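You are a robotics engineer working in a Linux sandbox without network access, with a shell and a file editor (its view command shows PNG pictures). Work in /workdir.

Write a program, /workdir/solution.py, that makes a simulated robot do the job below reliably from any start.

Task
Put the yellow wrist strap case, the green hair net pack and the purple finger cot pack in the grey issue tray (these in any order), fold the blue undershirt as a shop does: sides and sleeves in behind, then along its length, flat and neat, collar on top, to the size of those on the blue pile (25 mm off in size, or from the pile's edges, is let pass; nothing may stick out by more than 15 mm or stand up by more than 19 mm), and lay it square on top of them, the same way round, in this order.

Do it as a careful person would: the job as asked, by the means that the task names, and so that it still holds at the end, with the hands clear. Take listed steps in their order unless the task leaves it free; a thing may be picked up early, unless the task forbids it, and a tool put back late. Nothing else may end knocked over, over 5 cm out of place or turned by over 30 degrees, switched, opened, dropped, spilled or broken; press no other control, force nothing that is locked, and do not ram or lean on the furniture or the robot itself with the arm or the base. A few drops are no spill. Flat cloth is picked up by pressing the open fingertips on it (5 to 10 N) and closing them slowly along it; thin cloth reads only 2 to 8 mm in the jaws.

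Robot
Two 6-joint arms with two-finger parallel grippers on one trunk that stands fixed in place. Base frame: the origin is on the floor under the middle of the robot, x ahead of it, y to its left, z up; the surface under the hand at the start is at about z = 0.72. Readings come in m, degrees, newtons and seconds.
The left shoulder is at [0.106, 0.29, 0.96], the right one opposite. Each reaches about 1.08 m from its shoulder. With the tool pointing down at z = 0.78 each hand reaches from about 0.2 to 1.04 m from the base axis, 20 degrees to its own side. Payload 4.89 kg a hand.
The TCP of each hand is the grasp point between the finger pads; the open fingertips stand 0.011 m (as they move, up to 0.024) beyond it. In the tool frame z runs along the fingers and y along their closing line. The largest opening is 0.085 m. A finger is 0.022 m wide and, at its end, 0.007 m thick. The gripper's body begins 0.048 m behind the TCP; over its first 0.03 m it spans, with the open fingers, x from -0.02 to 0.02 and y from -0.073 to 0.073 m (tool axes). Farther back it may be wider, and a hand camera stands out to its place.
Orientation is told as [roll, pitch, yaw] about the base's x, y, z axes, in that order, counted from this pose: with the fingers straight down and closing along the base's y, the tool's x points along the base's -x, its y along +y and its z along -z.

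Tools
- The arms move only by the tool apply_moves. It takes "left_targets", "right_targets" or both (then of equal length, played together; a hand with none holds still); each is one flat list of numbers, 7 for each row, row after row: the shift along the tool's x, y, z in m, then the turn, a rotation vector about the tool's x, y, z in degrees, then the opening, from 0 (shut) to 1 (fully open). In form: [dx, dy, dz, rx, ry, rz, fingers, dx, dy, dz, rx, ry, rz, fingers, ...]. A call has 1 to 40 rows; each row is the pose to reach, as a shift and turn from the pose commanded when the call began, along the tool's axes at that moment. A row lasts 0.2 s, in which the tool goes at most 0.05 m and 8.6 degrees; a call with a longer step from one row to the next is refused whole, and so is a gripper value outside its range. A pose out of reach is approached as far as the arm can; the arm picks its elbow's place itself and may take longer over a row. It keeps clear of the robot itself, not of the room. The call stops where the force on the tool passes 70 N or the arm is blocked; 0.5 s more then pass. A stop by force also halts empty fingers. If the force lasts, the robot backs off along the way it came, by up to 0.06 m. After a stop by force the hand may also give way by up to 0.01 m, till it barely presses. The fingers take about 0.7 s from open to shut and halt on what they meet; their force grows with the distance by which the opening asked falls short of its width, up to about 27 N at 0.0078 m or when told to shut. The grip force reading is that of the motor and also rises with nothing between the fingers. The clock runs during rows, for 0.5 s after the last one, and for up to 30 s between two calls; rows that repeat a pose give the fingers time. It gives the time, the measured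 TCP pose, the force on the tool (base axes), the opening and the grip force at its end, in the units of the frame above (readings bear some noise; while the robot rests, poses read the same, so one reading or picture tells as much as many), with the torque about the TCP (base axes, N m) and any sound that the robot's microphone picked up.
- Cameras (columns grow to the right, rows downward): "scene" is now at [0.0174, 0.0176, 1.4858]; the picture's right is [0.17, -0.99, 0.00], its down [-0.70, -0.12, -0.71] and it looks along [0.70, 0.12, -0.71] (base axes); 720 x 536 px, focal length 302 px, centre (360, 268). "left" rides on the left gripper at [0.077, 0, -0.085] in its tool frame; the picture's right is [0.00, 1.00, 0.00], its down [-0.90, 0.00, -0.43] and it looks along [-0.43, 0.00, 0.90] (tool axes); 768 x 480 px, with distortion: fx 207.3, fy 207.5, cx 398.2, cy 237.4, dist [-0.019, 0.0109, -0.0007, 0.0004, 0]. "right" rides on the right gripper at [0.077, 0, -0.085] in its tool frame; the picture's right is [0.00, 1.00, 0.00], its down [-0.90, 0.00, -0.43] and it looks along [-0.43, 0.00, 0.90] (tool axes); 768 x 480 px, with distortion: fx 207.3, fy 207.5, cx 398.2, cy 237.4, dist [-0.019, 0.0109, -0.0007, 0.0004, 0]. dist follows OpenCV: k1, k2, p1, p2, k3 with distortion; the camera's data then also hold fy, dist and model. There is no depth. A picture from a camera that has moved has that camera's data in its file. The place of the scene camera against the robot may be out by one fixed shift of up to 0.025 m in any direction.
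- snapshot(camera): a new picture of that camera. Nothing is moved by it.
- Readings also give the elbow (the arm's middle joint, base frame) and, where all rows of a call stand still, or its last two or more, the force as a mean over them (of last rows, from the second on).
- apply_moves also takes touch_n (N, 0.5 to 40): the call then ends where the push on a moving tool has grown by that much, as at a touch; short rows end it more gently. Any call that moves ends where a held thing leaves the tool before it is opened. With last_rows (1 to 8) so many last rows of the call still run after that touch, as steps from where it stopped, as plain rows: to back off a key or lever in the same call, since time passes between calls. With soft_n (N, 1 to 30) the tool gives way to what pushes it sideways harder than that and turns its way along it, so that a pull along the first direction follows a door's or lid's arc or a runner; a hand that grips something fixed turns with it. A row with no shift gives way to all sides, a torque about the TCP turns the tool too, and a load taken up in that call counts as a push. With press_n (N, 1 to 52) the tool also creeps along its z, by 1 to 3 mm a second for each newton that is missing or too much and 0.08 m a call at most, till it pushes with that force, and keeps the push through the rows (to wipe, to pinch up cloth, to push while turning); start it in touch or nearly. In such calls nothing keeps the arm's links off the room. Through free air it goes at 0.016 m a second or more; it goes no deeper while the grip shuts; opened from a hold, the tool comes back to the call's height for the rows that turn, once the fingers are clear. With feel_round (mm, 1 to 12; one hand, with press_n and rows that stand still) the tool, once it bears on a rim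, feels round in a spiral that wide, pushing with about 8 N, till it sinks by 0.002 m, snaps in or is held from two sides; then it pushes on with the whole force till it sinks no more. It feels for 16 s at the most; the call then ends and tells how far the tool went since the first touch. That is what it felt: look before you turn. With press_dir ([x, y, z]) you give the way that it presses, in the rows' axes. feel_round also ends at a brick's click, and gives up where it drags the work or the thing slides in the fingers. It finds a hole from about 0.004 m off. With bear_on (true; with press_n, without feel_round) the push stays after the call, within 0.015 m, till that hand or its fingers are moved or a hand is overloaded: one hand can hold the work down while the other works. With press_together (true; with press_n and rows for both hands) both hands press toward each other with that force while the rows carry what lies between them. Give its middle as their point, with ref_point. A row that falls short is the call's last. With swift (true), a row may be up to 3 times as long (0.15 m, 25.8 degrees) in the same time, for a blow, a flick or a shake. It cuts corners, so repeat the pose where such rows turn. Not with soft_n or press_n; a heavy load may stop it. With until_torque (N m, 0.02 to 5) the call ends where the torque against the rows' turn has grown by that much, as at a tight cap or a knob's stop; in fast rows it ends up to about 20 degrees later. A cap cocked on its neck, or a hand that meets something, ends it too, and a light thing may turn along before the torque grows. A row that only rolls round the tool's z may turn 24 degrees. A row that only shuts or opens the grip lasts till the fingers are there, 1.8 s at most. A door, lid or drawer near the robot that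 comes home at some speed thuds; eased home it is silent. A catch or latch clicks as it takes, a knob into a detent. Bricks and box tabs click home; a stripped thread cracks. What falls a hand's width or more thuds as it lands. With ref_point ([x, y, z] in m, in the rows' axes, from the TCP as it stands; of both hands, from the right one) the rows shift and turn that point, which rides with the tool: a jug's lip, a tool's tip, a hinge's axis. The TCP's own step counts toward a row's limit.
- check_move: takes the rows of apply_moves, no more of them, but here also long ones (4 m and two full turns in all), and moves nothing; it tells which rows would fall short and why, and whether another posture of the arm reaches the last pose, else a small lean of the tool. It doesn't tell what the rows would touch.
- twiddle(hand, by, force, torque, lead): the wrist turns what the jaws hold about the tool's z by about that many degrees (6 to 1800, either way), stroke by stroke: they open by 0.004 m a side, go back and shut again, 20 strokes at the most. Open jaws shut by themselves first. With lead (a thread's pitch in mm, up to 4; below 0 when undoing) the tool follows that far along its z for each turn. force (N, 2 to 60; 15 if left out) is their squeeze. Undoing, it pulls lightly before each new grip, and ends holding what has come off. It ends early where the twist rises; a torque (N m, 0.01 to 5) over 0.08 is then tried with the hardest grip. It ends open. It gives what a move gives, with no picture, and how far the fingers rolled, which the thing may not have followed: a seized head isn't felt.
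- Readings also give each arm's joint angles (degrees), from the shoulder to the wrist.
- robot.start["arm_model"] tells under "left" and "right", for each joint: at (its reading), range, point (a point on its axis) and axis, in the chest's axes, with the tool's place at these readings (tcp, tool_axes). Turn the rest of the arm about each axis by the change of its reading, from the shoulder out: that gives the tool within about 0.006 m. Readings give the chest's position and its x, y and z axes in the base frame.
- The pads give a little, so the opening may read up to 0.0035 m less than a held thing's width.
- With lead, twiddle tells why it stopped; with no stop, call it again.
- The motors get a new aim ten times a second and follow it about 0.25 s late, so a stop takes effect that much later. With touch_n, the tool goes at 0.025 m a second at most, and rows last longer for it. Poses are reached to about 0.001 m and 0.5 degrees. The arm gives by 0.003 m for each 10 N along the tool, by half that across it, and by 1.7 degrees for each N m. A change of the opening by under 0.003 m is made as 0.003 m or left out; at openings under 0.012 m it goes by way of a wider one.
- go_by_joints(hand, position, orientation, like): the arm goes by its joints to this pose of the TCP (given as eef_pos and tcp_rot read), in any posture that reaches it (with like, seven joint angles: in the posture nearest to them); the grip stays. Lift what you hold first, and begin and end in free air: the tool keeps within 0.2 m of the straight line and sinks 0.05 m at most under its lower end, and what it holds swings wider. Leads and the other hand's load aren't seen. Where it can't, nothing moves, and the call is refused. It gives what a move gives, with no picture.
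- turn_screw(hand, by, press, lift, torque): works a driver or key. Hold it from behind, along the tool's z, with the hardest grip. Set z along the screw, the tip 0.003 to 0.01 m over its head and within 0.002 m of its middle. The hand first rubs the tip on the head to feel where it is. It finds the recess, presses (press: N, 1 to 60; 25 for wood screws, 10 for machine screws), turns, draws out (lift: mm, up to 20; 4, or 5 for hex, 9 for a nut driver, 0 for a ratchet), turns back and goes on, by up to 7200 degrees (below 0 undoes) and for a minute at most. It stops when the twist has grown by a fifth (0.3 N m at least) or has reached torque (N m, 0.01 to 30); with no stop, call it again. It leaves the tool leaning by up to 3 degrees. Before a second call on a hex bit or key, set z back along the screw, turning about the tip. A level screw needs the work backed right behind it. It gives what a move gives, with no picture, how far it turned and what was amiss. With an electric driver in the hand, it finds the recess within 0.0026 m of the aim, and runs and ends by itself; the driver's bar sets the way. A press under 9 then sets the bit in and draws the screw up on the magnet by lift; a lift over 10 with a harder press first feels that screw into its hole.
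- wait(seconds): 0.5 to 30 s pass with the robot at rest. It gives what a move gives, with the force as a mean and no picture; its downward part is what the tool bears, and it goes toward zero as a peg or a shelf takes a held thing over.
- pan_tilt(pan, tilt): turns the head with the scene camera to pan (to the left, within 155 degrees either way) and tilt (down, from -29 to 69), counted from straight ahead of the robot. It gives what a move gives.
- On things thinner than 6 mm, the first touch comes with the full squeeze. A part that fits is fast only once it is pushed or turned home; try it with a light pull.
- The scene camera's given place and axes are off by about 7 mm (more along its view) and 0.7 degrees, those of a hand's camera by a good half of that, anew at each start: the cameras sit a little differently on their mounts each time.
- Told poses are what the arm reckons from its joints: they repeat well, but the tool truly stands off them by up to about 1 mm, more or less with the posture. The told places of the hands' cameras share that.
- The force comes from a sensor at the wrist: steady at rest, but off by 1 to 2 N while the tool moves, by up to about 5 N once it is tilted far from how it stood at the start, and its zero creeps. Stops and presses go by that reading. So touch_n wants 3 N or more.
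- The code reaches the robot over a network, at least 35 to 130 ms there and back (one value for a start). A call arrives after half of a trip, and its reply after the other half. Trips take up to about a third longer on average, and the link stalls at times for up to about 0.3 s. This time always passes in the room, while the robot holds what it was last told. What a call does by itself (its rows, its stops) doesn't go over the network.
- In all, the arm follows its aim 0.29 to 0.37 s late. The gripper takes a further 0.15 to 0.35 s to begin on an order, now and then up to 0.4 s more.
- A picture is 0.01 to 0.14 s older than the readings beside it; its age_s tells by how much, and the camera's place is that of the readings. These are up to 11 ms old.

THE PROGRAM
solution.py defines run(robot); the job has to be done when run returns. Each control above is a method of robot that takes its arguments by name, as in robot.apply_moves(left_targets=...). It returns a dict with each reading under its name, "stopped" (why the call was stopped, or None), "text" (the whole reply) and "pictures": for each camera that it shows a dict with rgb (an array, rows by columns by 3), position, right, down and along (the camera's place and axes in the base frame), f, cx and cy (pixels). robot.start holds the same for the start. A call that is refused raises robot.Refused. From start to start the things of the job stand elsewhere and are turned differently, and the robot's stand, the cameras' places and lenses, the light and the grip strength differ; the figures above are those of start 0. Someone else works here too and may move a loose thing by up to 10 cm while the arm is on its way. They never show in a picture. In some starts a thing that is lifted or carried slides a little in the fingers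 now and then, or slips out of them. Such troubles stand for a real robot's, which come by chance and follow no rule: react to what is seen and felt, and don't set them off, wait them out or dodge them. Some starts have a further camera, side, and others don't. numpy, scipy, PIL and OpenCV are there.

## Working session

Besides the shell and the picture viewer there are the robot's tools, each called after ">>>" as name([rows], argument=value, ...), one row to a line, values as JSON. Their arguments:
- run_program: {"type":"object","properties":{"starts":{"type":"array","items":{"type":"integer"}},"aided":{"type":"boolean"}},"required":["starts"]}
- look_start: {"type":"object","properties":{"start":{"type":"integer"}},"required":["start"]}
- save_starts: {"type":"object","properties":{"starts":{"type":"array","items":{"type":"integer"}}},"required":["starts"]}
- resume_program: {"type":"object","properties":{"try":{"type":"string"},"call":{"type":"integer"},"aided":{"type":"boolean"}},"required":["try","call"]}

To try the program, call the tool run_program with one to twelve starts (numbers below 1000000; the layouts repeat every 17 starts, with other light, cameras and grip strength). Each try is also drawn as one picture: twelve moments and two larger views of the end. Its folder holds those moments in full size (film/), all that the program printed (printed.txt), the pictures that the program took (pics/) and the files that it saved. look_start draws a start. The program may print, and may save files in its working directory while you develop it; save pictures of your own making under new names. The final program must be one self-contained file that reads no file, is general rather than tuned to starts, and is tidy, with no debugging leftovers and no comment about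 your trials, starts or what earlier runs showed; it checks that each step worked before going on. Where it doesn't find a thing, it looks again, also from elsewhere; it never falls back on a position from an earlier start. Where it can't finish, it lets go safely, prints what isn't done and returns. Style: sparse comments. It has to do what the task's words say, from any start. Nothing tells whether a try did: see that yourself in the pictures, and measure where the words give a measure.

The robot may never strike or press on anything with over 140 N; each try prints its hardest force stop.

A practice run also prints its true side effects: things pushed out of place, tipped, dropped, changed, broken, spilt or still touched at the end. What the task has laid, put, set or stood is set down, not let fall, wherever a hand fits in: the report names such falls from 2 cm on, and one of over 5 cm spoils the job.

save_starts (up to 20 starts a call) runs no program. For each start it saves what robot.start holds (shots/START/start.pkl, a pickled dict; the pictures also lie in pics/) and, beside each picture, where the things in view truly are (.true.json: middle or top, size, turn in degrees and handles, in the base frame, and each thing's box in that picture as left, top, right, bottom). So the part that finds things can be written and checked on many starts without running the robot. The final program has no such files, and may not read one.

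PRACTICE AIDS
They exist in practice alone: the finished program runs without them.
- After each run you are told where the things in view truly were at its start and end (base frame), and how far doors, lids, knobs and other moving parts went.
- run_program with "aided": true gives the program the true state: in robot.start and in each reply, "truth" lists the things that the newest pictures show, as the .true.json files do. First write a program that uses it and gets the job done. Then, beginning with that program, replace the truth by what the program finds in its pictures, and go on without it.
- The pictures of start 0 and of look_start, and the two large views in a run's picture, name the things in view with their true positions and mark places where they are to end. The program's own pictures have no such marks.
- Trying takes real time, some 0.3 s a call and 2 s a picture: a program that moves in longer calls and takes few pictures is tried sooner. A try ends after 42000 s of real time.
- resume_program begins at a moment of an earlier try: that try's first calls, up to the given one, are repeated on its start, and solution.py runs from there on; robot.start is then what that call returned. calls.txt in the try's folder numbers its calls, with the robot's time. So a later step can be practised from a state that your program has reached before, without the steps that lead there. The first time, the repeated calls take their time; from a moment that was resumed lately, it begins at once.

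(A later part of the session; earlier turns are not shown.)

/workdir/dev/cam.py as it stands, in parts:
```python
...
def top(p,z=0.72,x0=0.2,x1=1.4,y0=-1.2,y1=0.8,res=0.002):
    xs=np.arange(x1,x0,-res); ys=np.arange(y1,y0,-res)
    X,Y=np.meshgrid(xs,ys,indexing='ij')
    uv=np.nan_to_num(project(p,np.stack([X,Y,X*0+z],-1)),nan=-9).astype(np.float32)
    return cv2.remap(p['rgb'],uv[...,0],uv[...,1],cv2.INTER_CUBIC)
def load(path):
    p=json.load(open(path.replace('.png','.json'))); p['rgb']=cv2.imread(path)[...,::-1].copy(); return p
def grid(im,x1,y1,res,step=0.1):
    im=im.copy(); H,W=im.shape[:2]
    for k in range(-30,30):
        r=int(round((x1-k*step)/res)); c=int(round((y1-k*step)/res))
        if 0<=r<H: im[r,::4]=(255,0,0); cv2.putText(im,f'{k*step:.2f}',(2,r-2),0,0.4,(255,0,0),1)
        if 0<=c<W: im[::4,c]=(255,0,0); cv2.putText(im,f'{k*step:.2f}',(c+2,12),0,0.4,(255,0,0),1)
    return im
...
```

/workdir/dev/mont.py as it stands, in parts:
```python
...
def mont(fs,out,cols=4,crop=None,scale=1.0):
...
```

```bash
cd /workdir && cat dev/cloth.py dev/cam.py dev/mont.py dev/t1.py; wc dev/jit.py
```

```text
"""Stand-in two-layer T-shirt (position based dynamics with self contact)."""
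import numpy as np, cv2
from scipy.spatial import Delaunay
from jit import K
# half outline (u,v) from the neck's middle to the hem's middle; flag: the stretch that starts here is sewn
HALF=[((0,0.025),0),((0.045,0.019),0),((0.08,0),1),((0.2,0.06),1),((0.33,0.2),0),((0.25,0.292),1),((0.228,0.262),1),((0.232,0.635),0),((0,0.635),0)]
def mesh(sp,half=HALF):
    pts=[p for p,_ in half]+[(-p[0],p[1]) for p,_ in half[-2:0:-1]]; fl=[f for _,f in half[:-1]]; fl+=fl[::-1]
    B=[];S=[]
    for i,p in enumerate(pts):
        p=np.array(p);q=np.array(pts[(i+1)%len(pts)]); n=max(1,round(np.linalg.norm(q-p)/sp))
        for k in range(n): B.append(p+(q-p)*k/n); S.append(fl[i] or (k==0 and fl[i-1]))
    B=np.array(B);S=np.array(S,bool); poly=(np.array(pts)*1000).astype(np.float32)
    ins=lambda p: cv2.pointPolygonTest(poly,(p[0]*1000,p[1]*1000),True)/1000
    UV=list(B[S]); side=[0]*len(UV); T=[]; TS=[]
    for sd in(1,-1):
        I=[np.array([(i+0.5*(j%2)+0.25*sd)*sp,(j+0.17*sd)*sp*0.866]) for i in range(-25,25) for j in range(45)]
        P=np.vstack([B,[p for p in I if ins(p)>0.55*sp]]); idx=np.zeros(len(P),int); s=np.r_[S,np.zeros(len(P)-len(B),bool)]
        idx[s]=np.arange(S.sum()); idx[~s]=len(UV)+np.arange((~s).sum()); UV+=list(P[~s]); side+=[sd]*(~s).sum()
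        for t in Delaunay(P).simplices:
            if ins(P[t].mean(0))>0.0015: T.append(idx[t][::sd]); TS.append(sd)
    return np.array(UV),np.array(side),np.array(T),np.array(TS)
def v4(n): return np.zeros((n,4),np.float32)
def f1(n): return np.zeros(n,np.float32)
def i1(n): return np.zeros(n,np.int32)
GRID='''
for i in range(NH+2):
    CS[i]=0
for i in range({n}):
    c=({lo}[i]+{hi}[i])*HC+OFF
    k=(int(c.x)+int(c.y)*37+int(c.z)*1117)&NM
    KEY[i]=k
    CS[k]+=1
for i in range(NH+1):
    CS[i+1]+=CS[i]
for i in range({n}):
    k=KEY[i]
    j=CS[k]-1
    CS[k]=j
    ORD[j]=i
    SL[j]={lo}[i]
    SH[j]={hi}[i]
'''
BROAD='''
for i in range(NV):
    a=X[i]
    b=a+V[i]*LOOK
    VL[i]=min(a,b)-MG
    VH[i]=max(a,b)+MG
for i in range(NT):
    TL[i]=min(min(VL[T[i*3]],VL[T[i*3+1]]),VL[T[i*3+2]])
    TH[i]=max(max(VH[T[i*3]],VH[T[i*3+1]]),VH[T[i*3+2]])
for i in range(NE):
    EL[i]=min(VL[E[i*2]],VL[E[i*2+1]])
    EH[i]=max(VH[E[i*2]],VH[E[i*2+1]])
'''+GRID.format(n='NT',lo='TL',hi='TH')+'''
m=0
for i in range(NV):
    a=VL[i]
    b=VH[i]
    c=(a+b)*HC+OFF
    k0=int(c.x)+int(c.y)*37+int(c.z)*1117
    n=0
    for q in range(9):
        k=(k0+NB[q])&NM
        for j in range(CS[k],CS[k+3]):
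            TMP[n]=j
            n+=Z8[signs(min(b-SL[j],SH[j]-a))]
    for q in range(n):
        k=ORD[TMP[q]]*3
        if T[k]!=i and T[k+1]!=i and T[k+2]!=i and m<MAXP:
            P[m]=i
            P[m+1]=T[k]
            P[m+2]=T[k+1]
            P[m+3]=T[k+2]
            m+=4
CNT[0]=m>>2
'''+GRID.format(n='NE',lo='EL',hi='EH')+'''
for i in range(NE):
    a=SL[i]
    b=SH[i]
    e=ORD[i]
    k0=KEY[e]
    n=0
    for q in range(4,9):
        k=(k0+NB[q])&NM
        j0=CS[k]
        if q==4:
            j0=i+1
        for j in range(j0,CS[k+3]):
            TMP[n]=j
            n+=Z8[signs(min(b-SL[j],SH[j]-a))]
    e0=E[e*2]
    e1=E[e*2+1]
    for q in range(n):
        k=ORD[TMP[q]]*2
        j=E[k]
        k=E[k+1]
        P[m]=e0
        P[m+1]=e1
        P[m+2]=j
        P[m+3]=k
        if (j-e0)*(j-e1)*(k-e0)*(k-e1)!=0 and m<MAXP:
            m+=4
CNT[1]=m>>2
'''
EMIT='''
    dd=sqrt(dot(r,r))+1e-9
    r=r/dd
    rv=V[i0]*w0+V[i1]*w1+V[i2]*w2+V[i3]*w3
    if dd+min(dot(rv,r),0.0)*LOOK<HM+sqrt(dot(rv,rv))*0.002 and m<MAXC:
        C[m*4]=i0
        C[m*4+1]=i1
        C[m*4+2]=i2
        C[m*4+3]=i3
        CW[m]=w0*(1,0,0,0)+w1*(0,1,0,0)+w2*(0,0,1,0)+w3*(0,0,0,1)
        CN[m]=r
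        CI[m]=1.0/(w0*w0*W[i0]+w1*w1*W[i1]+w2*w2*W[i2]+w3*w3*W[i3]+0.02)
        CH[m]=min(dd+0.0004,H)
        m+=1
'''
SEG='''
        d1={1}-{0}
        t=sat(dot(p-{0},d1)/dot(d1,d1))
        q=p-{0}-d1*t
        if dot(q,q)<best:
            best=dot(q,q)
            r=q
            {2}=t-1.0
            {3}=-t
            {4}=0.0
'''
NARROW='''
m=0
for k in range(CNT[0]):
    i0=P[k*4]
    i1=P[k*4+1]
    i2=P[k*4+2]
    i3=P[k*4+3]
    p=X[i0]
    a=X[i1]
    b=X[i2]
    c=X[i3]
    d1=b-a
    d2=c-a
    r=p-a
    q=cross(d1,d2)
    q=q/(dot(q,q)+1e-20)
    s=dot(cross(r,d2),q)
    t=dot(cross(d1,r),q)
    w0=1.0
    best=min(min(s,t),1.0-s-t)
    if best<-0.2:
        continue
    if best>=0.0:
        w1=s+t-1.0
        w2=-s
        w3=-t
        r=r-d1*s-d2*t
    else:
        best=9.0
'''+SEG.format('a','b','w1','w2','w3')+SEG.format('b','c','w2','w3','w1')+SEG.format('c','a','w3','w1','w2')+EMIT+'''
for k in range(CNT[0],CNT[1]):
    i0=P[k*4]
    i1=P[k*4+1]
    i2=P[k*4+2]
    i3=P[k*4+3]
    p=X[i0]
    q=X[i2]
    d1=X[i1]-p
    d2=X[i3]-q
    r=p-q
    q=cross(d1,d2)
    q=cross(r,q/(dot(q,q)+1e-16))
    s=dot(d2,q)
    t=dot(d1,q)
    if min(min(s,t),1.0-max(s,t))<=0.001:
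        continue
    r=r+d1*s-d2*t
    w0=1.0-s
    w1=s
    w2=t-1.0
    w3=-t
'''+EMIT+'''
CNT[2]=m
m=0
for i0 in range(NV):
    for k in range(CNT[4]):
        p=X[i0]-BOX[k*5]
        a=BOX[k*5+1]
        b=BOX[k*5+2]
        c=BOX[k*5+3]
        d1=BOX[k*5+4]
        p=dot(p,a)*(1,0,0)+dot(p,b)*(0,1,0)+dot(p,c)*(0,0,1)
        q=p-max(min(p,d1),-d1)
        dd=sqrt(dot(q,q))
        if dd<0.025:
            if dd<1e-6:
                r=c
                dd=p.z-d1.z
            else:
                r=(a*q.x+b*q.y+c*q.z)/dd
            G[m]=i0
            GN[m]=r
            GD[m]=dot(X[i0],r)+min(BR[k]-dd,0.0015)
            GM[m]=BM[k]
            m+=1
CNT[3]=m
for i0 in range(NV):
    N[i0]=0.0
for k in range(NT):
    i0=T[k*3]
    i1=T[k*3+1]
    i2=T[k*3+2]
    r=cross(X[i1]-X[i0],X[i2]-X[i0])
    dd=sqrt(dot(r,r))+1e-12
    s=dot(V[i0]+V[i1]+V[i2],r)/(dd*3.0)
    r=r*(s*(abs(s)+0.15)*AIR)
    N[i0]-=r
    N[i1]-=r
    N[i2]-=r
'''
STEP='''
for it in range(NS):
    if (it&1)==0:
        for i in range(NV):
            F[i]=N[i]+(0,0,-9.81)
        for k in range(NBE):
            i0=BE[k*4]
            i1=BE[k*4+1]
            i2=BE[k*4+2]
            i3=BE[k*4+3]
            w=BW[k]
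            w0=w.x
            w1=w.y
            w2=w.z
            w3=w.w
            a=X[i0]
            r=(X[i1]-a)*w1+(X[i2]-a)*w2+(X[i3]-a)*w3
            d=dot(r,r)
            b=r-BP[k]
            b=b*min(YIELD/sqrt(dot(b,b)+1e-12),1.0)
            BP[k]=r-b
            r=(r*(1.0+d*(0.17+d*0.09))+b*HYST+(V[i0]*w0+V[i1]*w1+V[i2]*w2+V[i3]*w3)*BD)*BK[k]
            F[i0]-=r*w0
            F[i1]-=r*w1
            F[i2]-=r*w2
            F[i3]-=r*w3
    for i in range(NV):
        a=X[i]
        D[i]=(V[i]*DAMP+F[i]*DT)*DT
        X0[i]=a
        X[i]=a+D[i]
    for k in range(CNT[5]):
        i=A[k]
        X[i]=X0[i]+AD[k]
    for k in range(NE):
        i0=E[k*2]
        i1=E[k*2+1]
        a=X[i0]
        b=X[i1]
        r=b-a
        d=1.0-L[k]/sqrt(dot(r,r))
        r=r*(max(d,d*SOFT)*EW[k])
        X[i0]=a+r*W[i0]
        X[i1]=b-r*W[i1]
    for k in range(CNT[2]):
        i0=C[k*4]
        i1=C[k*4+1]
        i2=C[k*4+2]
        i3=C[k*4+3]
        w=CW[k]
        w0=w.x
        w1=w.y
        w2=w.z
        w3=w.w
        n=CN[k]
        a=X[i0]
        r=(X[i1]-a)*w1+(X[i2]-a)*w2+(X[i3]-a)*w3
        d=CH[k]-dot(r,n)
        if d>0.0:
            b=X0[i0]
            r=r-((X0[i1]-b)*w1+(X0[i2]-b)*w2+(X0[i3]-b)*w3)
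            r=r-n*dot(r,n)
            r=(n*d-r*min(d*MU/sqrt(dot(r,r)+1e-20),1.0))*CI[k]
            X[i0]=a+r*(w0*W[i0])
            X[i1]+=r*(w1*W[i1])
            X[i2]+=r*(w2*W[i2])
            X[i3]+=r*(w3*W[i3])
    for k in range(CNT[3]):
        i=G[k]
        a=X[i]
        n=GN[k]
        d=GD[k]-dot(a,n)
        if d>0.0:
            r=a-X0[i]
            r=r-n*dot(r,n)
            X[i]=a+(n*d-r*min(d*GM[k]/sqrt(dot(r,r)+1e-20),1.0))*W[i]
    for i in range(NV):
        V[i]=(X[i]-X0[i])*IDT
'''
class Cloth:
    """Positions are kept relative to ORIGIN for float32's sake."""
    ORIGIN=np.array([0.7,0,0.72])
    def __init__(s,sp=0.025,bend=0.02,h=0.0022,mu=0.5,air=1.3,hyst=1.0,yld=0.15,soft=0.03,half=HALF):
        s.UV,s.side,s.T,s.TS=mesh(sp,half); T=s.T; nv=len(s.UV); s.h=h; s.dt=0.005; ns=10; ed={}
        for t,sd in zip(T,s.TS):
            for k in range(3): ed.setdefault(tuple(sorted((t[k],t[(k+1)%3]))),[]).append((t[(k+2)%3],sd))
        rng=np.random.default_rng(0); keys=list(ed); keys=[keys[i] for i in rng.permutation(len(keys))]; E=np.array(keys); s.E=E
        cr=lambda a,b:a[0]*b[1]-a[1]*b[0]; U=s.UV
        area=sum(abs(cr(U[t[1]]-U[t[0]],U[t[2]]-U[t[0]]))/2 for t in T); rho=0.16; m=rho*area/nv; s.m=m; B=rho*9.81*bend**3
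        BE=[];BW=[];BK=[]
        for (a,b) in keys:
            o=ed[a,b]
            if len(o)==2 and o[0][1]==o[1][1]:
                c,d=o[0][0],o[1][0]; e=U[b]-U[a]; l=np.linalg.norm(e); hc,hd=[max(abs(cr(e,U[x]-U[a]))/l,1e-4) for x in(c,d)]; tc,td=[(U[x]-U[a])@e/l/l for x in(c,d)]
                w=np.array([-(1-tc)/hc-(1-td)/hd,-tc/hc-td/hd,1/hc,1/hd]); BE.append((a,b,c,d)); BW.append(w); BK.append(min(B*2*l/(hc+hd)/m,3e4/(w@w)))
        ne=len(E); MAXP=1600000; MAXC=60000; NH=8192; dt=s.dt/ns
        e=s.e=dict(NV=nv,NT=len(T),NE=ne,NBE=len(BE),NS=ns,DT=dt,IDT=1/dt,H=h,HM=h+0.0006,MU=mu,SOFT=soft,DAMP=1-0.4*dt,BD=0.006,HYST=hyst,YIELD=yld,AIR=0.5*1.2*air/6/m,
            X=v4(nv),X0=v4(nv),V=v4(nv),F=v4(nv),N=v4(nv),D=v4(nv),W=f1(nv)+1,T=T.astype(np.int32).ravel(),E=E.astype(np.int32).ravel(),L=np.linalg.norm(U[E[:,0]]-U[E[:,1]],axis=1).astype(np.float32),EW=f1(ne)+0.5,
            BE=np.array(BE,np.int32).ravel(),BW=np.array(BW,np.float32),BK=np.array(BK,np.float32),BP=v4(len(BE)),VL=v4(nv),VH=v4(nv),TL=v4(len(T)),TH=v4(len(T)),EL=v4(ne),EH=v4(ne),SL=v4(ne),SH=v4(ne),
            KEY=i1(ne),ORD=i1(ne),TMP=i1(10*ne),CS=i1(NH+8),NH=NH+2,NM=NH-1,HC=0.5/(sp*1.25),OFF=(200,200,200),NB=np.array([-1+37*j+1117*k for k in(-1,0,1) for j in(-1,0,1)],np.int32),Z8=np.array([1]+[0]*7+[1]+[0]*7,np.int32),
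            LOOK=0.008,MG=(h/2+0.0007,)*3,P=i1(MAXP+8),MAXP=MAXP,MAXC=MAXC,CNT=i1(8),C=i1(4*MAXC),CW=v4(MAXC),CN=v4(MAXC),CI=f1(MAXC),CH=f1(MAXC),
            BOX=v4(100),BR=f1(20),BM=f1(20),G=i1(nv*8),GN=v4(nv*8),GD=f1(nv*8),GM=f1(nv*8),A=i1(nv),AD=v4(nv))
        s.broad,s.narrow,s.sub=K(BROAD,e),K(NARROW,e),K(STEP,e); s.Xb=v4(nv)+9; s.pinned=np.zeros(0,int)
    @property
    def x(s): return s.e['X'][:,:3]+s.ORIGIN
    def set(s,x): s.e['X'][:,:3]=x-s.ORIGIN; s.e['V'][:]=0; s.Xb+=9
    def box(s,k,c,R,half,mu,r=None):
        e=s.e; r=s.h/2 if r is None else r
        e['BOX'][5*k,:3]=np.array(c)-s.ORIGIN; e['BOX'][5*k+1:5*k+4,:3]=np.array(R).T; e['BOX'][5*k+4,:3]=half; e['BM'][k]=mu; e['BR'][k]=r; e['CNT'][4]=max(e['CNT'][4],k+1)
    def pin(s,idx):
        e=s.e; s.pinned=np.array(idx,int); e['W'][:]=1; e['W'][s.pinned]=0; e['A'][:len(idx)]=idx; e['CNT'][5]=len(idx)
        e['EW'][:]=1/np.maximum(e['W'][s.E].sum(1),1)
    def step(s,target=None):
        e=s.e; X=e['X']
        if len(s.pinned): e['AD'][:len(s.pinned),:3]=(target-s.ORIGIN-X[s.pinned,:3])/e['NS']
        if np.abs(X-s.Xb).max()>0.0007: s.broad(); s.Xb[:]=X
        s.narrow(); s.sub()
    def crossings(s):
        from scipy.spatial import cKDTree
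        x=s.x; pr=cKDTree(x[s.E].mean(1)).sparse_distance_matrix(cKDTree(x[s.T].mean(1)),0.028,output_type='ndarray'); E=s.E[pr['i']];T=s.T[pr['j']]
        ok=~(E[:,:,None]==T[:,None,:]).any((1,2)); E=E[ok];T=T[ok]
        o=x[E[:,0]];d=x[E[:,1]]-o;a=x[T[:,0]];e1=x[T[:,1]]-a;e2=x[T[:,2]]-a;p=np.cross(d,e2);det=(e1*p).sum(1)+1e-30;t=o-a;u=(t*p).sum(1)/det;q=np.cross(t,e1);v=(d*q).sum(1)/det;w=(e2*q).sum(1)/det
        return int(((u>0)&(v>0)&(u+v<1)&(w>0)&(w<1)).sum())
RAST='''
for k in range(NT[0]):
    a=S[k*3]
    b=S[k*3+1]
    c=S[k*3+2]
    lo=max(min(min(a,b),c)+0.999,0.0)
    hi=min(max(max(a,b),c)+1.0,SZ[0])
    d1=b-a
    d2=c-a
    inv=1.0/(d1.x*d2.y-d1.y*d2.x+1e-12)
    for y in range(int(lo.y),int(hi.y)):
        py=float(y)-a.y
        for x in range(int(lo.x),int(hi.x)):
            px=float(x)-a.x
            s=(px*d2.y-py*d2.x)*inv
            t=(d1.x*py-d1.y*px)*inv
            if min(min(s,t),1.0-s-t)>=-1e-5:
                z=a.z+d1.z*s+d2.z*t
                i=y*NT[1]+x
                if z>ZB[i]:
                    ZB[i]=z
                    ID[i]=k
                    BS[i]=s
                    BT[i]=t
'''
_r=dict(S=v4(120000),NT=i1(2),SZ=v4(1),ZB=f1(800*800),ID=i1(800*800),BS=f1(800*800),BT=f1(800*800)); _k=K(RAST,_r)
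def raster(tri,cam,W,H):
    q=(tri-cam['position'])@np.array([cam['right'],cam['down'],cam['along']]).T; keep=np.where(q[...,2].min(1)>0.015)[0]; q=q[keep].reshape(-1,3)
    _r['S'][:len(q),:3]=np.c_[cam['f']*q[:,0]/q[:,2]+cam['cx'],cam['f']*q[:,1]/q[:,2]+cam['cy'],1/q[:,2]]
    _r['NT'][:]=len(keep),W; _r['SZ'][0]=W,H,0,0; _r['ZB'][:]=0; _r['ID'][:]=-1; _k(); g=lambda k:_r[k][:W*H].reshape(H,W)
    return np.r_[keep,-1][g('ID')],g('BS'),g('BT'),g('ZB')
def box_tris(c,R,half,cell=9):
    out=[]; half=np.array(half,float)
    for ax in range(3):
        i,j=(ax+1)%3,(ax+2)%3; ni,nj=[int(np.ceil(2*half[k]/cell)) for k in(i,j)]
        for sg in(-1,1):
            g=np.zeros((ni+1,nj+1,3)); g[...,ax]=sg; g[...,i]=np.linspace(-1,1,ni+1)[:,None]; g[...,j]=np.linspace(-1,1,nj+1)
            out+=[np.stack([g[:-1,:-1],g[1:,:-1],g[1:,1:]],2).reshape(-1,3,3),np.stack([g[:-1,:-1],g[1:,1:],g[:-1,1:]],2).reshape(-1,3,3)]
    return np.vstack(out)*half@np.array(R).T+c
def render(cl,things,cam,W,H):
    x=cl.x; tri=np.vstack([x[cl.T]]+[t for t,_ in things]); nt=len(cl.T)
    col=np.vstack([np.tile([100,136,176],(nt,1))]+[np.tile(c,(len(t),1)) for t,c in things]+[[[140,140,135]]]).astype(np.float32)
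    n=np.cross(tri[:,1]-tri[:,0],tri[:,2]-tri[:,0]); n/=np.linalg.norm(n,axis=1)[:,None]+1e-12
    fac=np.sign(((cam['position']-tri[:,0])*n).sum(1)); n*=fac[:,None]
    col[:-1]*=(0.72+0.28*n@np.array([-0.35,0.25,0.9]))[:,None]; col[:nt][fac[:nt]<0]*=0.85
    ID,S,T,Z=raster(tri,cam,W,H); im=col[ID]; m=(ID>=0)&(ID<nt); k=ID[m]; u=cl.UV[cl.T[k]]
    uv=u[:,0]+(u[:,1]-u[:,0])*S[m][:,None]+(u[:,2]-u[:,0])*T[m][:,None]; c=im[m]; fr=(cl.TS[k]>0)&(fac[k]>0)
    c[fr&(abs(uv[:,0])<0.062)&(abs(uv[:,1]-0.16)<0.013)&(uv[:,0]%0.014<0.011)]*=[0.55,0.55,0.65]
    rr=np.hypot(uv[:,0]/0.08,uv[:,1]/np.where(cl.TS[k]>0,0.06,0.03)); c[(rr>1)&(rr<1.25)]*=0.88
    im[m]=c; return im
import numpy as np, cv2, json, pickle
def project(p, X):
    X=np.asarray(X,float)-np.asarray(p['position'])
    z=X@np.asarray(p['along']); zz=np.where(z>1e-3,z,np.nan)
    x=X@np.asarray(p['right'])/zz; y=X@np.asarray(p['down'])/zz
    if p.get('dist') is not None:
        k1,k2,p1,p2,k3=p['dist']; r=x*x+y*y; s=1+k1*r+k2*r*r+k3*r**3
        x,y=x*s+2*p1*x*y+p2*(r+2*x*x), y*s+p1*(r+2*y*y)+2*p2*x*y
    return np.stack([p['f']*x+p['cx'],p.get('fy',p['f'])*y+p['cy']],-1)
def top(p,z=0.72,x0=0.2,x1=1.4,y0=-1.2,y1=0.8,res=0.002):
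    xs=np.arange(x1,x0,-res); ys=np.arange(y1,y0,-res)
    X,Y=np.meshgrid(xs,ys,indexing='ij')
    uv=np.nan_to_num(project(p,np.stack([X,Y,X*0+z],-1)),nan=-9).astype(np.float32)
    return cv2.remap(p['rgb'],uv[...,0],uv[...,1],cv2.INTER_CUBIC)
def load(path):
    p=json.load(open(path.replace('.png','.json'))); p['rgb']=cv2.imread(path)[...,::-1].copy(); return p
def grid(im,x1,y1,res,step=0.1):
    im=im.copy(); H,W=im.shape[:2]
    for k in range(-30,30):
        r=int(round((x1-k*step)/res)); c=int(round((y1-k*step)/res))
        if 0<=r<H: im[r,::4]=(255,0,0); cv2.putText(im,f'{k*step:.2f}',(2,r-2),0,0.4,(255,0,0),1)
        if 0<=c<W: im[::4,c]=(255,0,0); cv2.putText(im,f'{k*step:.2f}',(c+2,12),0,0.4,(255,0,0),1)
    return im
def front(p,x,z0,z1,y0,y1,res):
    Z,Y=np.meshgrid(np.arange(z1,z0,-res),np.arange(y1,y0,-res),indexing='ij')
    uv=np.nan_to_num(project(p,np.stack([Y*0+x,Y,Z],-1)),nan=-9).astype(np.float32)
    return cv2.remap(p['rgb'],uv[...,0],uv[...,1],cv2.INTER_CUBIC)
import cv2,numpy as np,sys,glob
def mont(fs,out,cols=4,crop=None,scale=1.0):
    ims=[]
    for f in fs:
        im=cv2.imread(f) if isinstance(f,str) else f
        if crop: im=im[crop[1]:crop[3],crop[0]:crop[2]]
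        im=cv2.resize(im,None,fx=scale,fy=scale,interpolation=cv2.INTER_CUBIC if scale>1 else cv2.INTER_AREA)
        if isinstance(f,str): cv2.putText(im,f.split('/')[-1][:-4],(4,16),0,0.55,(0,0,255),1)
        ims.append(im)
    H=max(i.shape[0] for i in ims); W=max(i.shape[1] for i in ims); rows=-(-len(ims)//cols)
    o=np.zeros((rows*H,min(cols,len(ims))*W,3),np.uint8)
    for k,i in enumerate(ims): o[k//cols*H:k//cols*H+i.shape[0],k%cols*W:k%cols*W+i.shape[1]]=i
    cv2.imwrite(out,o)
from cloth import *; import time
from mont import mont
cl=Cloth(); print(len(cl.UV),len(cl.T)); I=np.eye(3)
cl.box(0,[0.85,-0.1,0.7],I,[0.395,0.7,0.016],0.45,0.005)
th=[(box_tris([0.85,-0.1,0.705],I,[0.4,0.7,0.015]),(175,172,165))]
cam=dict(position=np.array([0.017,0,1.486]),right=np.array([0,-1,0]),down=np.array([-0.574,0,-0.819]),along=np.array([0.819,0,-0.574]),f=356,cx=240,cy=248)
cl.set(np.c_[1.15-cl.UV[:,1],cl.UV[:,0],0.7235+0.0012*cl.side]); ims=[]
def run(T,d=None):
    t=time.time(); n=int(T/cl.dt); p=cl.x[cl.pinned]
    for i in range(n): f=(i+1)/n; cl.step(p+np.array(d if d is not None else 0)*(3*f*f-2*f**3))
    print(round((time.time()-t)/T,2),cl.e['CNT'][:4],cl.crossings(),cl.x[:,2].min().round(4),cl.x[:,2].max().round(4),np.abs(cl.e['V']).max().round(4))
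def snap(): ims.append(render(cl,th,cam,480,440).astype(np.uint8)[...,::-1])
def grab(p): cl.pin(np.where(np.linalg.norm(cl.x[:,:2]-p[:2],axis=1)<0.017)[0])
near=lambda u,v: cl.x[np.linalg.norm(cl.UV-[u,v],axis=1).argmin()]
run(0.5); snap(); grab(near(0,0.07)); run(2,[-0.35,0,0.78]); run(1); snap(); run(2,[0,0,-0.7]); cl.pin([]); run(1.5); snap()
grab(near(0,0.07)); run(2,[0,0.1,0.7]); run(2,[0,-0.3,-0.4]); snap(); grab(near(0.1,0.62)); run(2,[0,-0.2,0.78]); run(1); snap(); run(2,[0,0.3,-0.5]); snap(); cl.pin([]); run(2); snap()
mont(ims,'../v/a.png',4)
 172  641 9467 dev/jit.py
```

```bash
cd /workdir && ls runs/*/ runs/004_start4/pics runs/006_start4/pics runs/005_start4/pics; cat runs/004_start4/printed.txt | cut -c1-420; cat runs/006_start4/printed.txt | cut -c1-420
```

```text
runs/002_start0/:
calls.txt
film
film.png
pics
printed.txt
solution.py

runs/003_start10/:
calls.txt
film
film.png
pics
printed.txt
solution.py

runs/003_start11/:
calls.txt
film
film.png
pics
printed.txt
solution.py

runs/003_start4/:
calls.txt
film
film.png
pics
printed.txt
solution.py

runs/004_start10/:
calls.txt
film
film.png
pics
printed.txt
solution.py

runs/004_start4/:
calls.txt
film
film.png
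pics
printed.txt
solution.py

runs/004_start4/pics:
000_left.json
000_left.png
000_right.json
000_right.png
000_scene.json
000_scene.png
006_scene.json
006_scene.png
008_scene.json
008_scene.png
013_scene.json
013_scene.png
015_scene.json
015_scene.png
020_scene.json
020_scene.png
023_scene.json
023_scene.png
030_scene.json
030_scene.png
032_scene.json
032_scene.png
035_scene.json
035_scene.png
036_right.json
036_right.png

runs/005_start4/:
calls.txt
film
film.png
pics
printed.txt
solution.py

runs/005_start4/pics:
026_scene.json
026_scene.png
028_scene.json
028_scene.png
034_scene.json
034_scene.png
037_scene.json
037_scene.png
039_scene.json
039_scene.png
040_right.json
040_right.png
041_left.json
041_left.png

runs/006_start4/:
calls.txt
film
film.png
pics
printed.txt
solution.py

runs/006_start4/pics:
037_scene.json
037_scene.png
040_scene.json
040_scene.png
042_scene.json
042_scene.png
043_right.json
043_right.png
049_scene.json
049_scene.png
050_right.json
050_right.png
056_scene.json
056_scene.png
057_right.json
057_right.png
wall 08:40:07
#1 [1s t=1.3] pan_tilt pan=0 tilt=35 
#2 [8s t=3.2] 6 swift=True |l [0.4999, 0.4001, 0.9996] F[0.5, -0.5, -0.4] w0.0853 g0.1 |r [0.8113, -0.0221, 0.7578] F[0.0, -0.4, 0.4] w0.0405 g0.1 
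#3 [105s t=7.6] 5 touch_n=5 last_rows=4 |r [0.8109, -0.023, 0.7528] F[0.1, -0.4, 4.0] w0.0076 g22.4 
#4 [160s t=10.3] 10 swift=True |r [0.6802, 0.1004, 1.5111] F[1.8, -0.6, -0.8] w0.0071 g21.4 
#5 [162s t=None] snap scene {'corners': [[0.598, 0.005, 1.107], [0.769, 0.022, 1.204], [0.724, 0.187, 1.278], [0.632, 0.181, 0.985]], 'top_z': 1.517, 'own_corners': [[0.638, 0.092, 0.943], [0.595, 0.07, 0.945], [0.717, 0.075, 1.178], [0.702, 0.182, 1.221]], 'lies_open': 0.09, 'neck': [0.732, 0.128, 1.471]}
hang 0.557
#6 [210s t=13.3] 10 swift=True |r [0.6798, -0.2003, 1.0379] F[-0.1, 0.3, -1.1] w0.0071 g20.8 
#7 [212s t=None] snap scene {'corners': [[0.643, -0.285, 0.742], [0.713, -0.265, 0.723], [0.675, 0.117, 0.74], [0.583, 0.121, 0.73]], 'top_z': 1.039, 'own_corners': [[0.641, 0.097, 0.722], [0.612, 0.069, 0.721], [0.704, -0.206, 0.722], [0.724, -0.163, 0.752]], 'lies_open': 0.14, 'neck': [0.701, -0.2, 0.971]}
#8 [250s t=15.4] 7 swift=True |l [0.643, 0.0767, 0.7586] F[0.8, -0.2, 1.6] w0.0349 g0.1 
#9 [303s t=19.1] 5 touch_n=5 last_rows=4 |l [0.6435, 0.0773, 0.7569] F[1.2, -0.3, 4.2] w0.0064 g15.2 
#10 [392s t=23.6] 16 swift=True |l [0.6797, -0.1495, 1.515] F[1.3, -1.6, -1.1] w0.006 g14.0 |r [0.5, -0.3985, 1.1114] F[-0.6, 0.3, -0.9] w0.0603 g0.1 
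#11 [393s t=None] snap scene {'corners': [[0.68, -0.293, 1.014], [0.835, -0.192, 1.004], [0.79, -0.066, 1.296], [0.612, -0.205, 1.002]], 'top_z': 1.538, 'own_corners': [[0.71, -0.172, 1.278], [0.71, -0.152, 1.38], [0.776, -0.166, 1.012], [0.805, -0.202, 0.965]], 'lies_open': 0.09, 'neck': [0.724, -0.293, 0.985]}
hang 0.535
#12 [462s t=27.2] 10 swift=True |l [0.6798, 0.1498, 1.02] F[0.5, -1.0, -1.3] w0.006 g14.4 
#13 [465s t=None] snap scene {'corners': [[0.653, -0.268, 0.742], [0.829, -0.228, 0.724], [0.75, 0.176, 0.757], [0.657, 0.182, 0.769]], 'top_z': 1.025, 'own_corners': [[0.643, 0.158, 0.758], [0.667, 0.146, 0.858], [0.764, -0.147, 0.721], [0.806, -0.203, 0.721]], 'lies_open': 0.23, 'neck': [0.696, -0.266, 0.726]}
#14 [511s t=29.6] 7 swift=True |r [0.8019, -0.1895, 0.7684] F[-0.7, 0.2, -0.5] w0.0351 g0.0 
#15 [710s t=42.9] 5 touch_n=5 last_rows=4 |r [0.8017, -0.1893, 0.7519] F[-0.2, 0.3, 0.9] w0.0043 g25.6 
#16 [754s t=46.0] 8 swift=True |l [0.8498, 0.1505, 1.3155] F[1.0, -0.5, -1.1] w0.006 g14.1 |r [0.8493, -0.2486, 1.3113] F[0.9, -0.4, -0.3] w0.0041 g25.8 
#17 [756s t=None] snap scene {'corners': [[0.911, -0.272, 1.119], [0.912, 0.171, 1.062], [0.857, 0.182, 1.221], [0.845, -0.25, 1.285]], 'top_z': 1.327, 'own_corners': [[0.91, 0.168, 1.049], [0.868, 0.164, 1.161], [0.922, 0.115, 0.792], [0.894, -0.254, 1.301]], 'lies_open': 0.13, 'neck': [0.896, -0.216, 0.943]}
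#18 [832s t=51.4] 17 swift=True |l [0.4996, 0.4002, 1.1153] F[0.8, -0.5, -0.2] w0.0603 g0.0 |r [0.5002, -0.2503, 0.8608] F[-0.1, 0.0, -0.8] w0.0041 g25.9 
#19 [834s t=None] snap scene {'corners': [[0.845, -0.194, 0.722], [0.909, 0.143, 0.725], [0.422, 0.178, 0.737], [0.472, -0.255, 0.825]], 'top_z': 0.852, 'own_corners': [[0.683, 0.161, 0.722], [0.507, 0.181, 0.722], [0.886, 0.118, 0.721], [0.526, -0.252, 0.823]], 'lies_open': 0.52, 'neck': [0.774, -0.231, 0.723]}
#20 [859s t=53.8] 8 swift=True |l [0.8722, 0.1109, 0.7742] F[0.7, -0.6, 0.4] w0.0351 g0.1 
#21 [1042s t=71.1] 5 touch_n=5 last_rows=4 |l [0.8725, 0.1113, 0.7553] F[-0.7, -0.3, -0.1] w0.0036 g4.0 
#22 [1072s t=74.0] 7 swift=True |l [0.85, 0.2089, 1.3649] F[1.0, -0.8, -1.0] w0.0032 g4.3 |r [0.8492, -0.3077, 1.3616] F[1.3, 0.1, -0.1] w0.0041 g25.6 
#23 [1109s t=77.5] 3 touch_n=3 |l [0.8503, 0.2696, 1.3638] F[0.7, -2.9, -0.9] w0.0036 g4.3 |r [0.8495, -0.3675, 1.3622] F[1.4, 2.6, -0.5] w0.0043 g25.5 STOP stopped in row 3 (left hand): the force on the tool changed by as much as was asked; the commanded pose now li
#24 [1111s t=None] snap scene {'corners': [[0.9, -0.369, 1.356], [0.896, 0.297, 1.363], [0.887, 0.294, 1.363], [0.851, -0.368, 1.341]], 'top_z': 1.386, 'own_corners': [[0.837, -0.272, 0.858], [0.882, 0.167, 0.862], [0.903, 0.282, 1.345], [0.896, -0.361, 1.362]], 'lies_open': 0.14, 'neck': [0.902, -0.057, 1.195]}
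#25 [1171s t=82.5] 16 swift=True |l [0.5192, 0.2594, 0.7815] F[0.7, -1.1, -0.4] w0.0032 g4.3 |r [0.5208, -0.3623, 0.7794] F[-0.1, 1.6, -0.3] w0.0041 g26.0 
#26 [1173s t=None] snap scene {'corners': [[0.883, -0.31, 0.73], [0.925, 0.153, 0.731], [0.502, 0.255, 0.757], [0.495, -0.359, 0.754]], 'top_z': 0.773, 'own_corners': [[0.839, -0.299, 0.722], [0.903, 0.145, 0.722], [0.559, 0.274, 0.735], [0.552, -0.365, 0.746]], 'lies_open': 0.61, 'neck': [0.66, -0.061, 0.726]}
#27 [1227s t=89.2] 17 swift=True |l [0.4998, 0.4003, 1.1017] F[0.2, -0.5, -0.8] w0.0601 g0.1 |r [0.8501, -0.0534, 1.0495] F[-0.5, 0.5, -0.4] w0.0601 g0.1 
#28 [1228s t=None] snap scene {'corners': [[0.506, -0.385, 0.733], [0.885, -0.314, 0.729], [0.916, 0.152, 0.731], [0.501, 0.283, 0.729]], 'top_z': 0.755, 'own_corners': [[0.84, -0.302, 0.722], [0.895, 0.144, 0.722], [0.55, 0.269, 0.728], [0.545, -0.387, 0.733]], 'lies_open': 0.63, 'neck': [0.66, -0.069, 0.726]}
#29 [1229s t=None] snap right {'corners': [[0.506, -0.385, 0.733], [0.885, -0.314, 0.729], [0.916, 0.152, 0.731], [0.501, 0.283, 0.729]], 'top_z': 0.755, 'own_corners': [[0.84, -0.302, 0.722], [0.895, 0.144, 0.722], [0.55, 0.269, 0.728], [0.545, -0.387, 0.733]], 'lies_open': 0.63, 'neck': [0.66, -0.069, 0.726]}
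wall 09:24:04
#1 [64s t=71.6] 28 |l [0.4705, 0.1775, 0.76] F[0.6, -2.1, -0.6] w0.0032 g20.6 |r [0.4689, -0.1767, 0.7601] F[-0.6, 2.0, 0.1] w0.0024 g15.7 
#2 [67s t=None] snap scene {'corners': [[0.48, -0.216, 0.731], [1.025, -0.202, 0.722], [0.981, 0.251, 0.726], [0.457, 0.197, 0.735]], 'top_z': 0.764, 'own_corners': [[1.023, -0.189, 0.723], [0.983, 0.224, 0.722], [0.623, 0.185, 0.747], [0.575, -0.202, 0.721]], 'lies_open': 0.76, 'neck': [0.503, 0.015, 0.747]}
#3 [100s t=76.0] 10 swift=True |l [0.4995, 0.362, 1.0506] F[0.3, -0.6, -0.3] w0.04 g0.1 |r [0.4988, -0.3606, 1.0502] F[-1.0, 0.4, -0.5] w0.0405 g0.0 
#4 [101s t=None] snap scene {'corners': [[0.555, -0.267, 0.722], [1.023, -0.201, 0.723], [0.977, 0.247, 0.728], [0.451, 0.139, 0.728]], 'top_z': 0.769, 'own_corners': [[1.021, -0.188, 0.723], [0.97, 0.234, 0.722], [0.608, 0.157, 0.746], [0.549, -0.197, 0.721]], 'lies_open': 0.73, 'neck': [0.508, 0.02, 0.748]}
#5 [102s t=None] snap right {'corners': [[0.555, -0.267, 0.722], [1.023, -0.201, 0.723], [0.977, 0.247, 0.728], [0.451, 0.139, 0.728]], 'top_z': 0.769, 'own_corners': [[1.021, -0.188, 0.723], [0.97, 0.234, 0.722], [0.608, 0.157, 0.746], [0.549, -0.197, 0.721]], 'lies_open': 0.73, 'neck': [0.508, 0.02, 0.748]}
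#6 [111s t=78.4] 8 swift=True |l [0.641, 0.2132, 0.7467] F[-0.3, -0.5, 4.3] w0.0405 g0.3 |r [0.6391, -0.2105, 0.7452] F[-0.6, -0.2, 1.9] w0.0405 g0.1 
#7 [214s t=85.5] 4 |l [0.641, 0.2128, 0.7485] F[-0.1, -0.2, 4.9] w0.0032 g25.6 |r [0.639, -0.2109, 0.7467] F[-0.3, 0.6, 1.8] w0.0028 g13.2 
#8 [269s t=93.5] 26 swift=True |l [0.5006, 0.3621, 1.0512] F[0.1, -0.4, -0.3] w0.0405 g0.1 |r [0.4995, -0.3595, 1.0498] F[-0.4, -0.2, -0.9] w0.0396 g0.0 
#9 [269s t=None] snap scene {'corners': [[0.997, -0.202, 0.734], [0.919, 0.245, 0.728], [0.46, 0.15, 0.742], [0.457, -0.137, 0.723]], 'top_z': 0.765, 'own_corners': [[0.997, -0.197, 0.722], [0.914, 0.235, 0.722], [0.608, 0.102, 0.728], [0.61, -0.14, 0.721]], 'lies_open': 0.54, 'neck': [0.506, 0.016, 0.742]}
#10 [270s t=None] snap right {'corners': [[0.997, -0.202, 0.734], [0.919, 0.245, 0.728], [0.46, 0.15, 0.742], [0.457, -0.137, 0.723]], 'top_z': 0.765, 'own_corners': [[0.997, -0.197, 0.722], [0.914, 0.235, 0.722], [0.608, 0.102, 0.728], [0.61, -0.14, 0.721]], 'lies_open': 0.54, 'neck': [0.506, 0.016, 0.742]}
#11 [276s t=96.4] 10 swift=True |l [0.8902, 0.2388, 0.7476] F[0.6, -0.4, 2.5] w0.0405 g0.2 |r [0.9712, -0.1968, 0.7471] F[-0.1, -0.3, 4.6] w0.04 g0.3 
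#12 [345s t=103.9] 4 |l [0.8903, 0.2383, 0.749] F[-0.2, -0.7, 1.9] w0.0032 g26.1 |r [0.9709, -0.1962, 0.7479] F[0.2, 0.8, 3.7] w0.0028 g6.4 
#13 [396s t=111.3] 27 swift=True |l [0.4996, 0.3624, 1.0512] F[0.1, -0.9, -0.5] w0.0405 g0.0 |r [0.4991, -0.3595, 1.0503] F[-0.5, 0.3, -0.8] w0.0405 g0.1 
#14 [397s t=None] snap scene {'corners': [[0.457, -0.137, 0.723], [1.012, -0.101, 0.724], [0.986, 0.128, 0.727], [0.46, 0.15, 0.742]], 'top_z': 0.765, 'own_corners': [[0.995, -0.029, 0.73], [0.913, 0.083, 0.748], [0.608, 0.102, 0.728], [0.61, -0.141, 0.721]], 'lies_open': 0.46, 'neck': [0.506, 0.016, 0.742]}
#15 [397s t=None] snap right {'corners': [[0.457, -0.137, 0.723], [1.012, -0.101, 0.724], [0.986, 0.128, 0.727], [0.46, 0.15, 0.742]], 'top_z': 0.765, 'own_corners': [[0.995, -0.029, 0.73], [0.913, 0.083, 0.748], [0.608, 0.102, 0.728], [0.61, -0.141, 0.721]], 'lies_open': 0.46, 'neck': [0.506, 0.016, 0.742]}
```

View /workdir/start0/pics/000_scene.png

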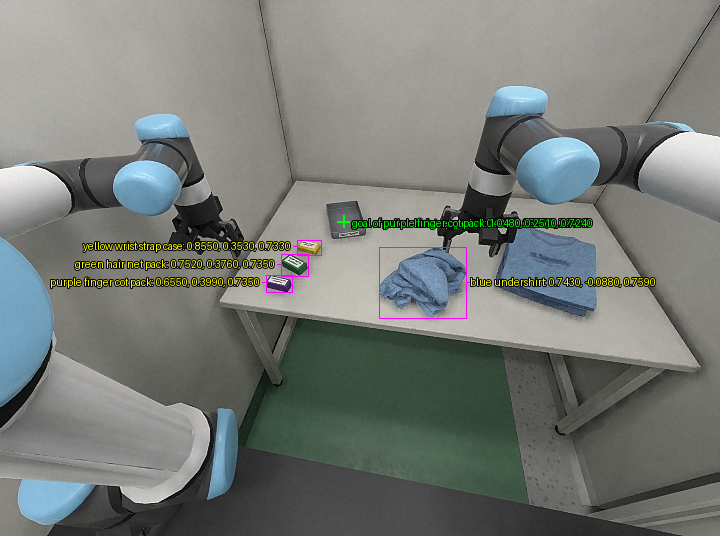

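```bash
cd /workdir/dev && python -c "
from mont import mont
fs=['../runs/004_start4/pics/%03d_scene.png'%i for i in (6,8,13,15,20,23,30,35)]+['../runs/005_start4/pics/%03d_scene.png'%i for i in (28,34)]+['../runs/006_start4/pics/%03d_scene.png'%i for i in (40,56)]
mont(fs,'../v/a.png',4,crop=(170,0,600,420))"
```

```text
(no output)
```

View /workdir/v/a.png

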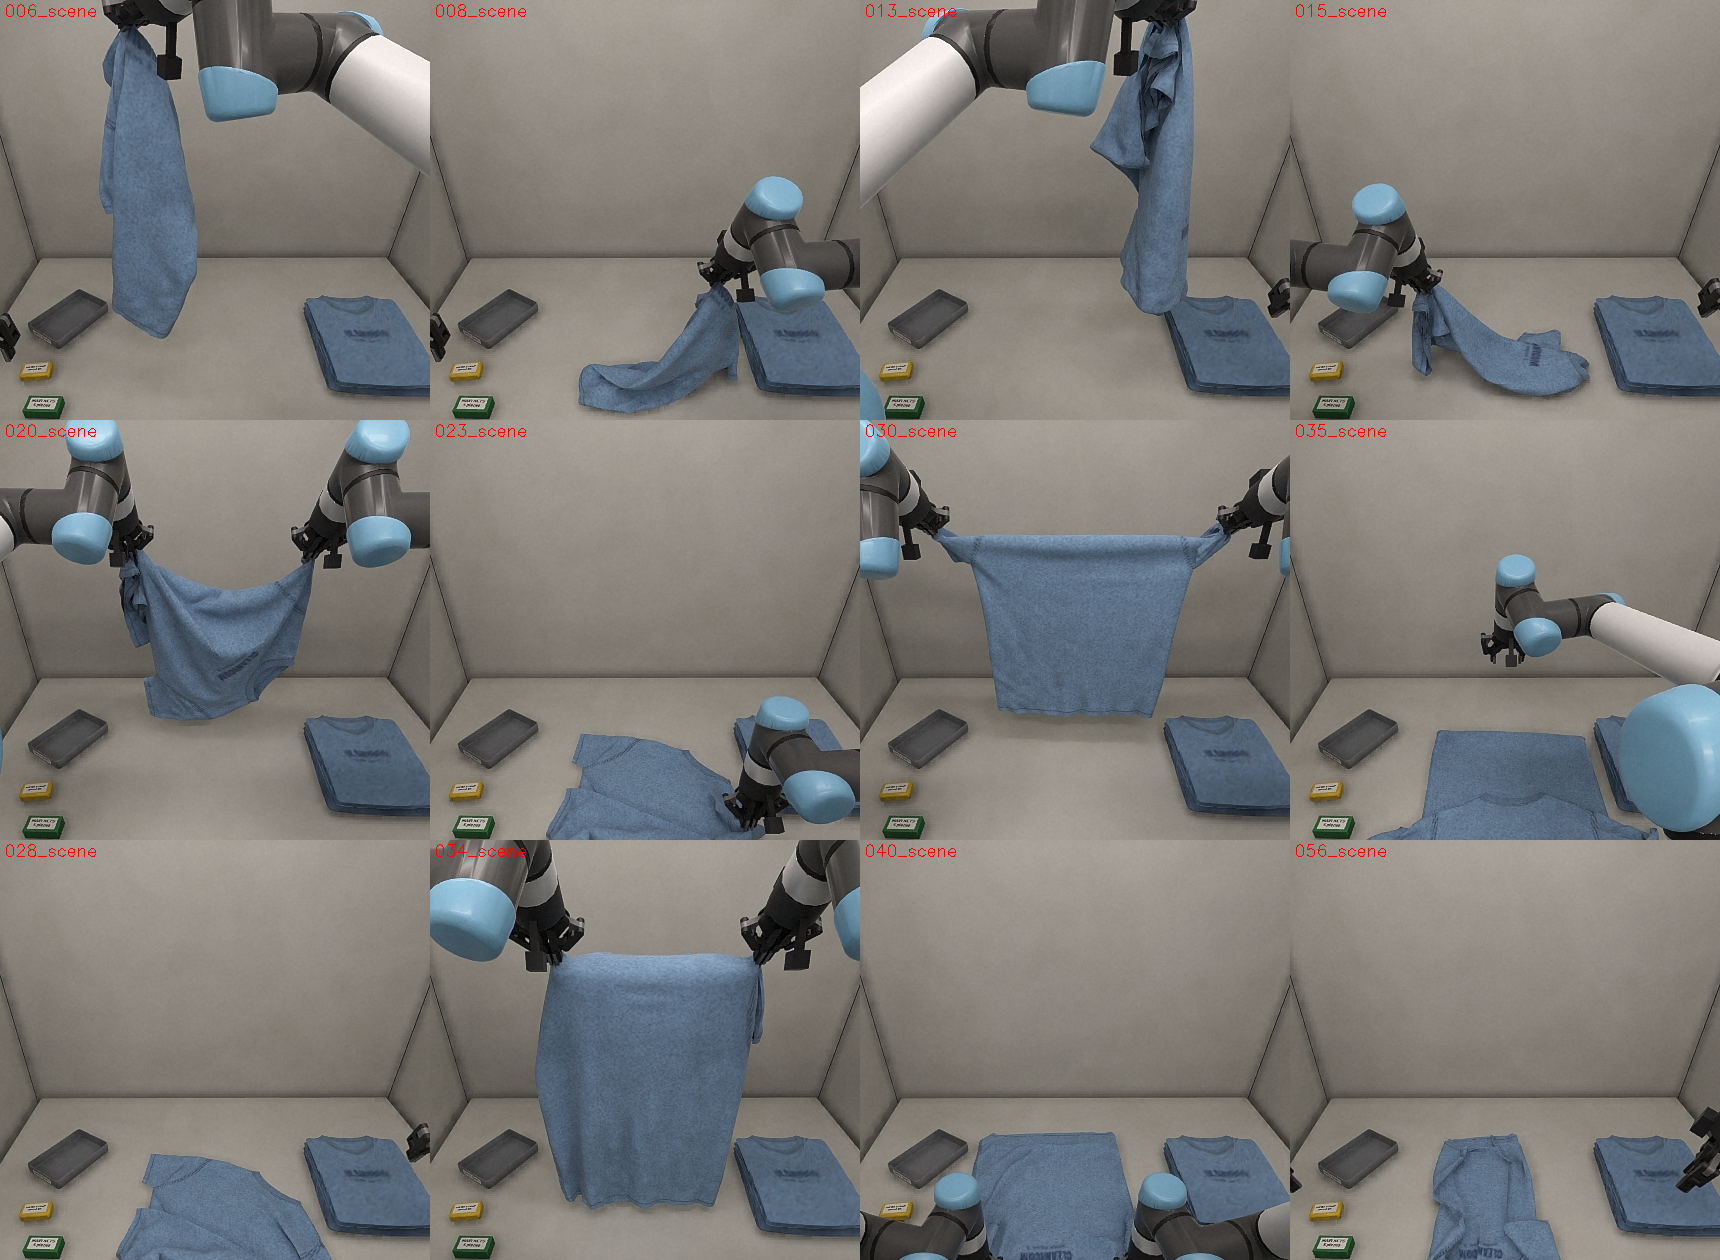

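```bash
cd /workdir/dev && cat ../shots/4/pics/000_scene.true.json | head -c 2500; python -c "
from mont import mont
from cam import *
ims=[]
for k in range(17):
    p=load(f'../shots/{k}/pics/000_scene.png')
    im=grid(top(p,0.74,0.3,1.3,-0.9,0.7,0.0036),1.3,0.7,0.0036,0.2)[...,::-1].copy(); cv2.putText(im,str(k),(200,40),0,0.9,(0,255,255),2); ims.append(im)
mont(ims,'../v/a.png',4)"
```

```text
{"time_s": 0.0, "things": [{"name": "yellow wrist strap case", "centre": [0.678, 0.432, 0.733], "size": [0.08, 0.048, 0.026], "yaw": -84.0, "tilt": 0, "foot_top_z": [0.72, 0.746], "box": [275, 251, 306, 269]}, {"name": "tray", "top": [0.888, 0.401, 0.724], "size": [0.134, 0.204], "yaw": -123.0}, {"name": "green hair net pack", "centre": [0.568, 0.374, 0.735], "size": [0.084, 0.044, 0.03], "yaw": -91.0, "tilt": 0, "foot_top_z": [0.72, 0.75], "box": [276, 279, 312, 305]}, {"name": "purple finger cot pack", "centre": [0.488, 0.367, 0.735], "size": [0.076, 0.034, 0.03], "yaw": 80.0, "tilt": 0, "foot_top_z": [0.72, 0.75], "box": [268, 303, 302, 329]}, {"name": "blue undershirt", "centre": [0.69, -0.026, 0.759], "corners": [[0.756, -0.136, 0.766], [0.832, -0.001, 0.723], [0.568, 0.083, 0.732], [0.567, -0.098, 0.725]], "top_z": 0.832, "own_corners": [[0.561, 0.005, 0.722], [0.642, -0.012, 0.722], [0.684, -0.096, 0.721], [0.598, 0.086, 0.721]], "lies_open": 0.14, "neck": [0.811, -0.023, 0.722], "box": [395, 241, 494, 332]}]}
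```

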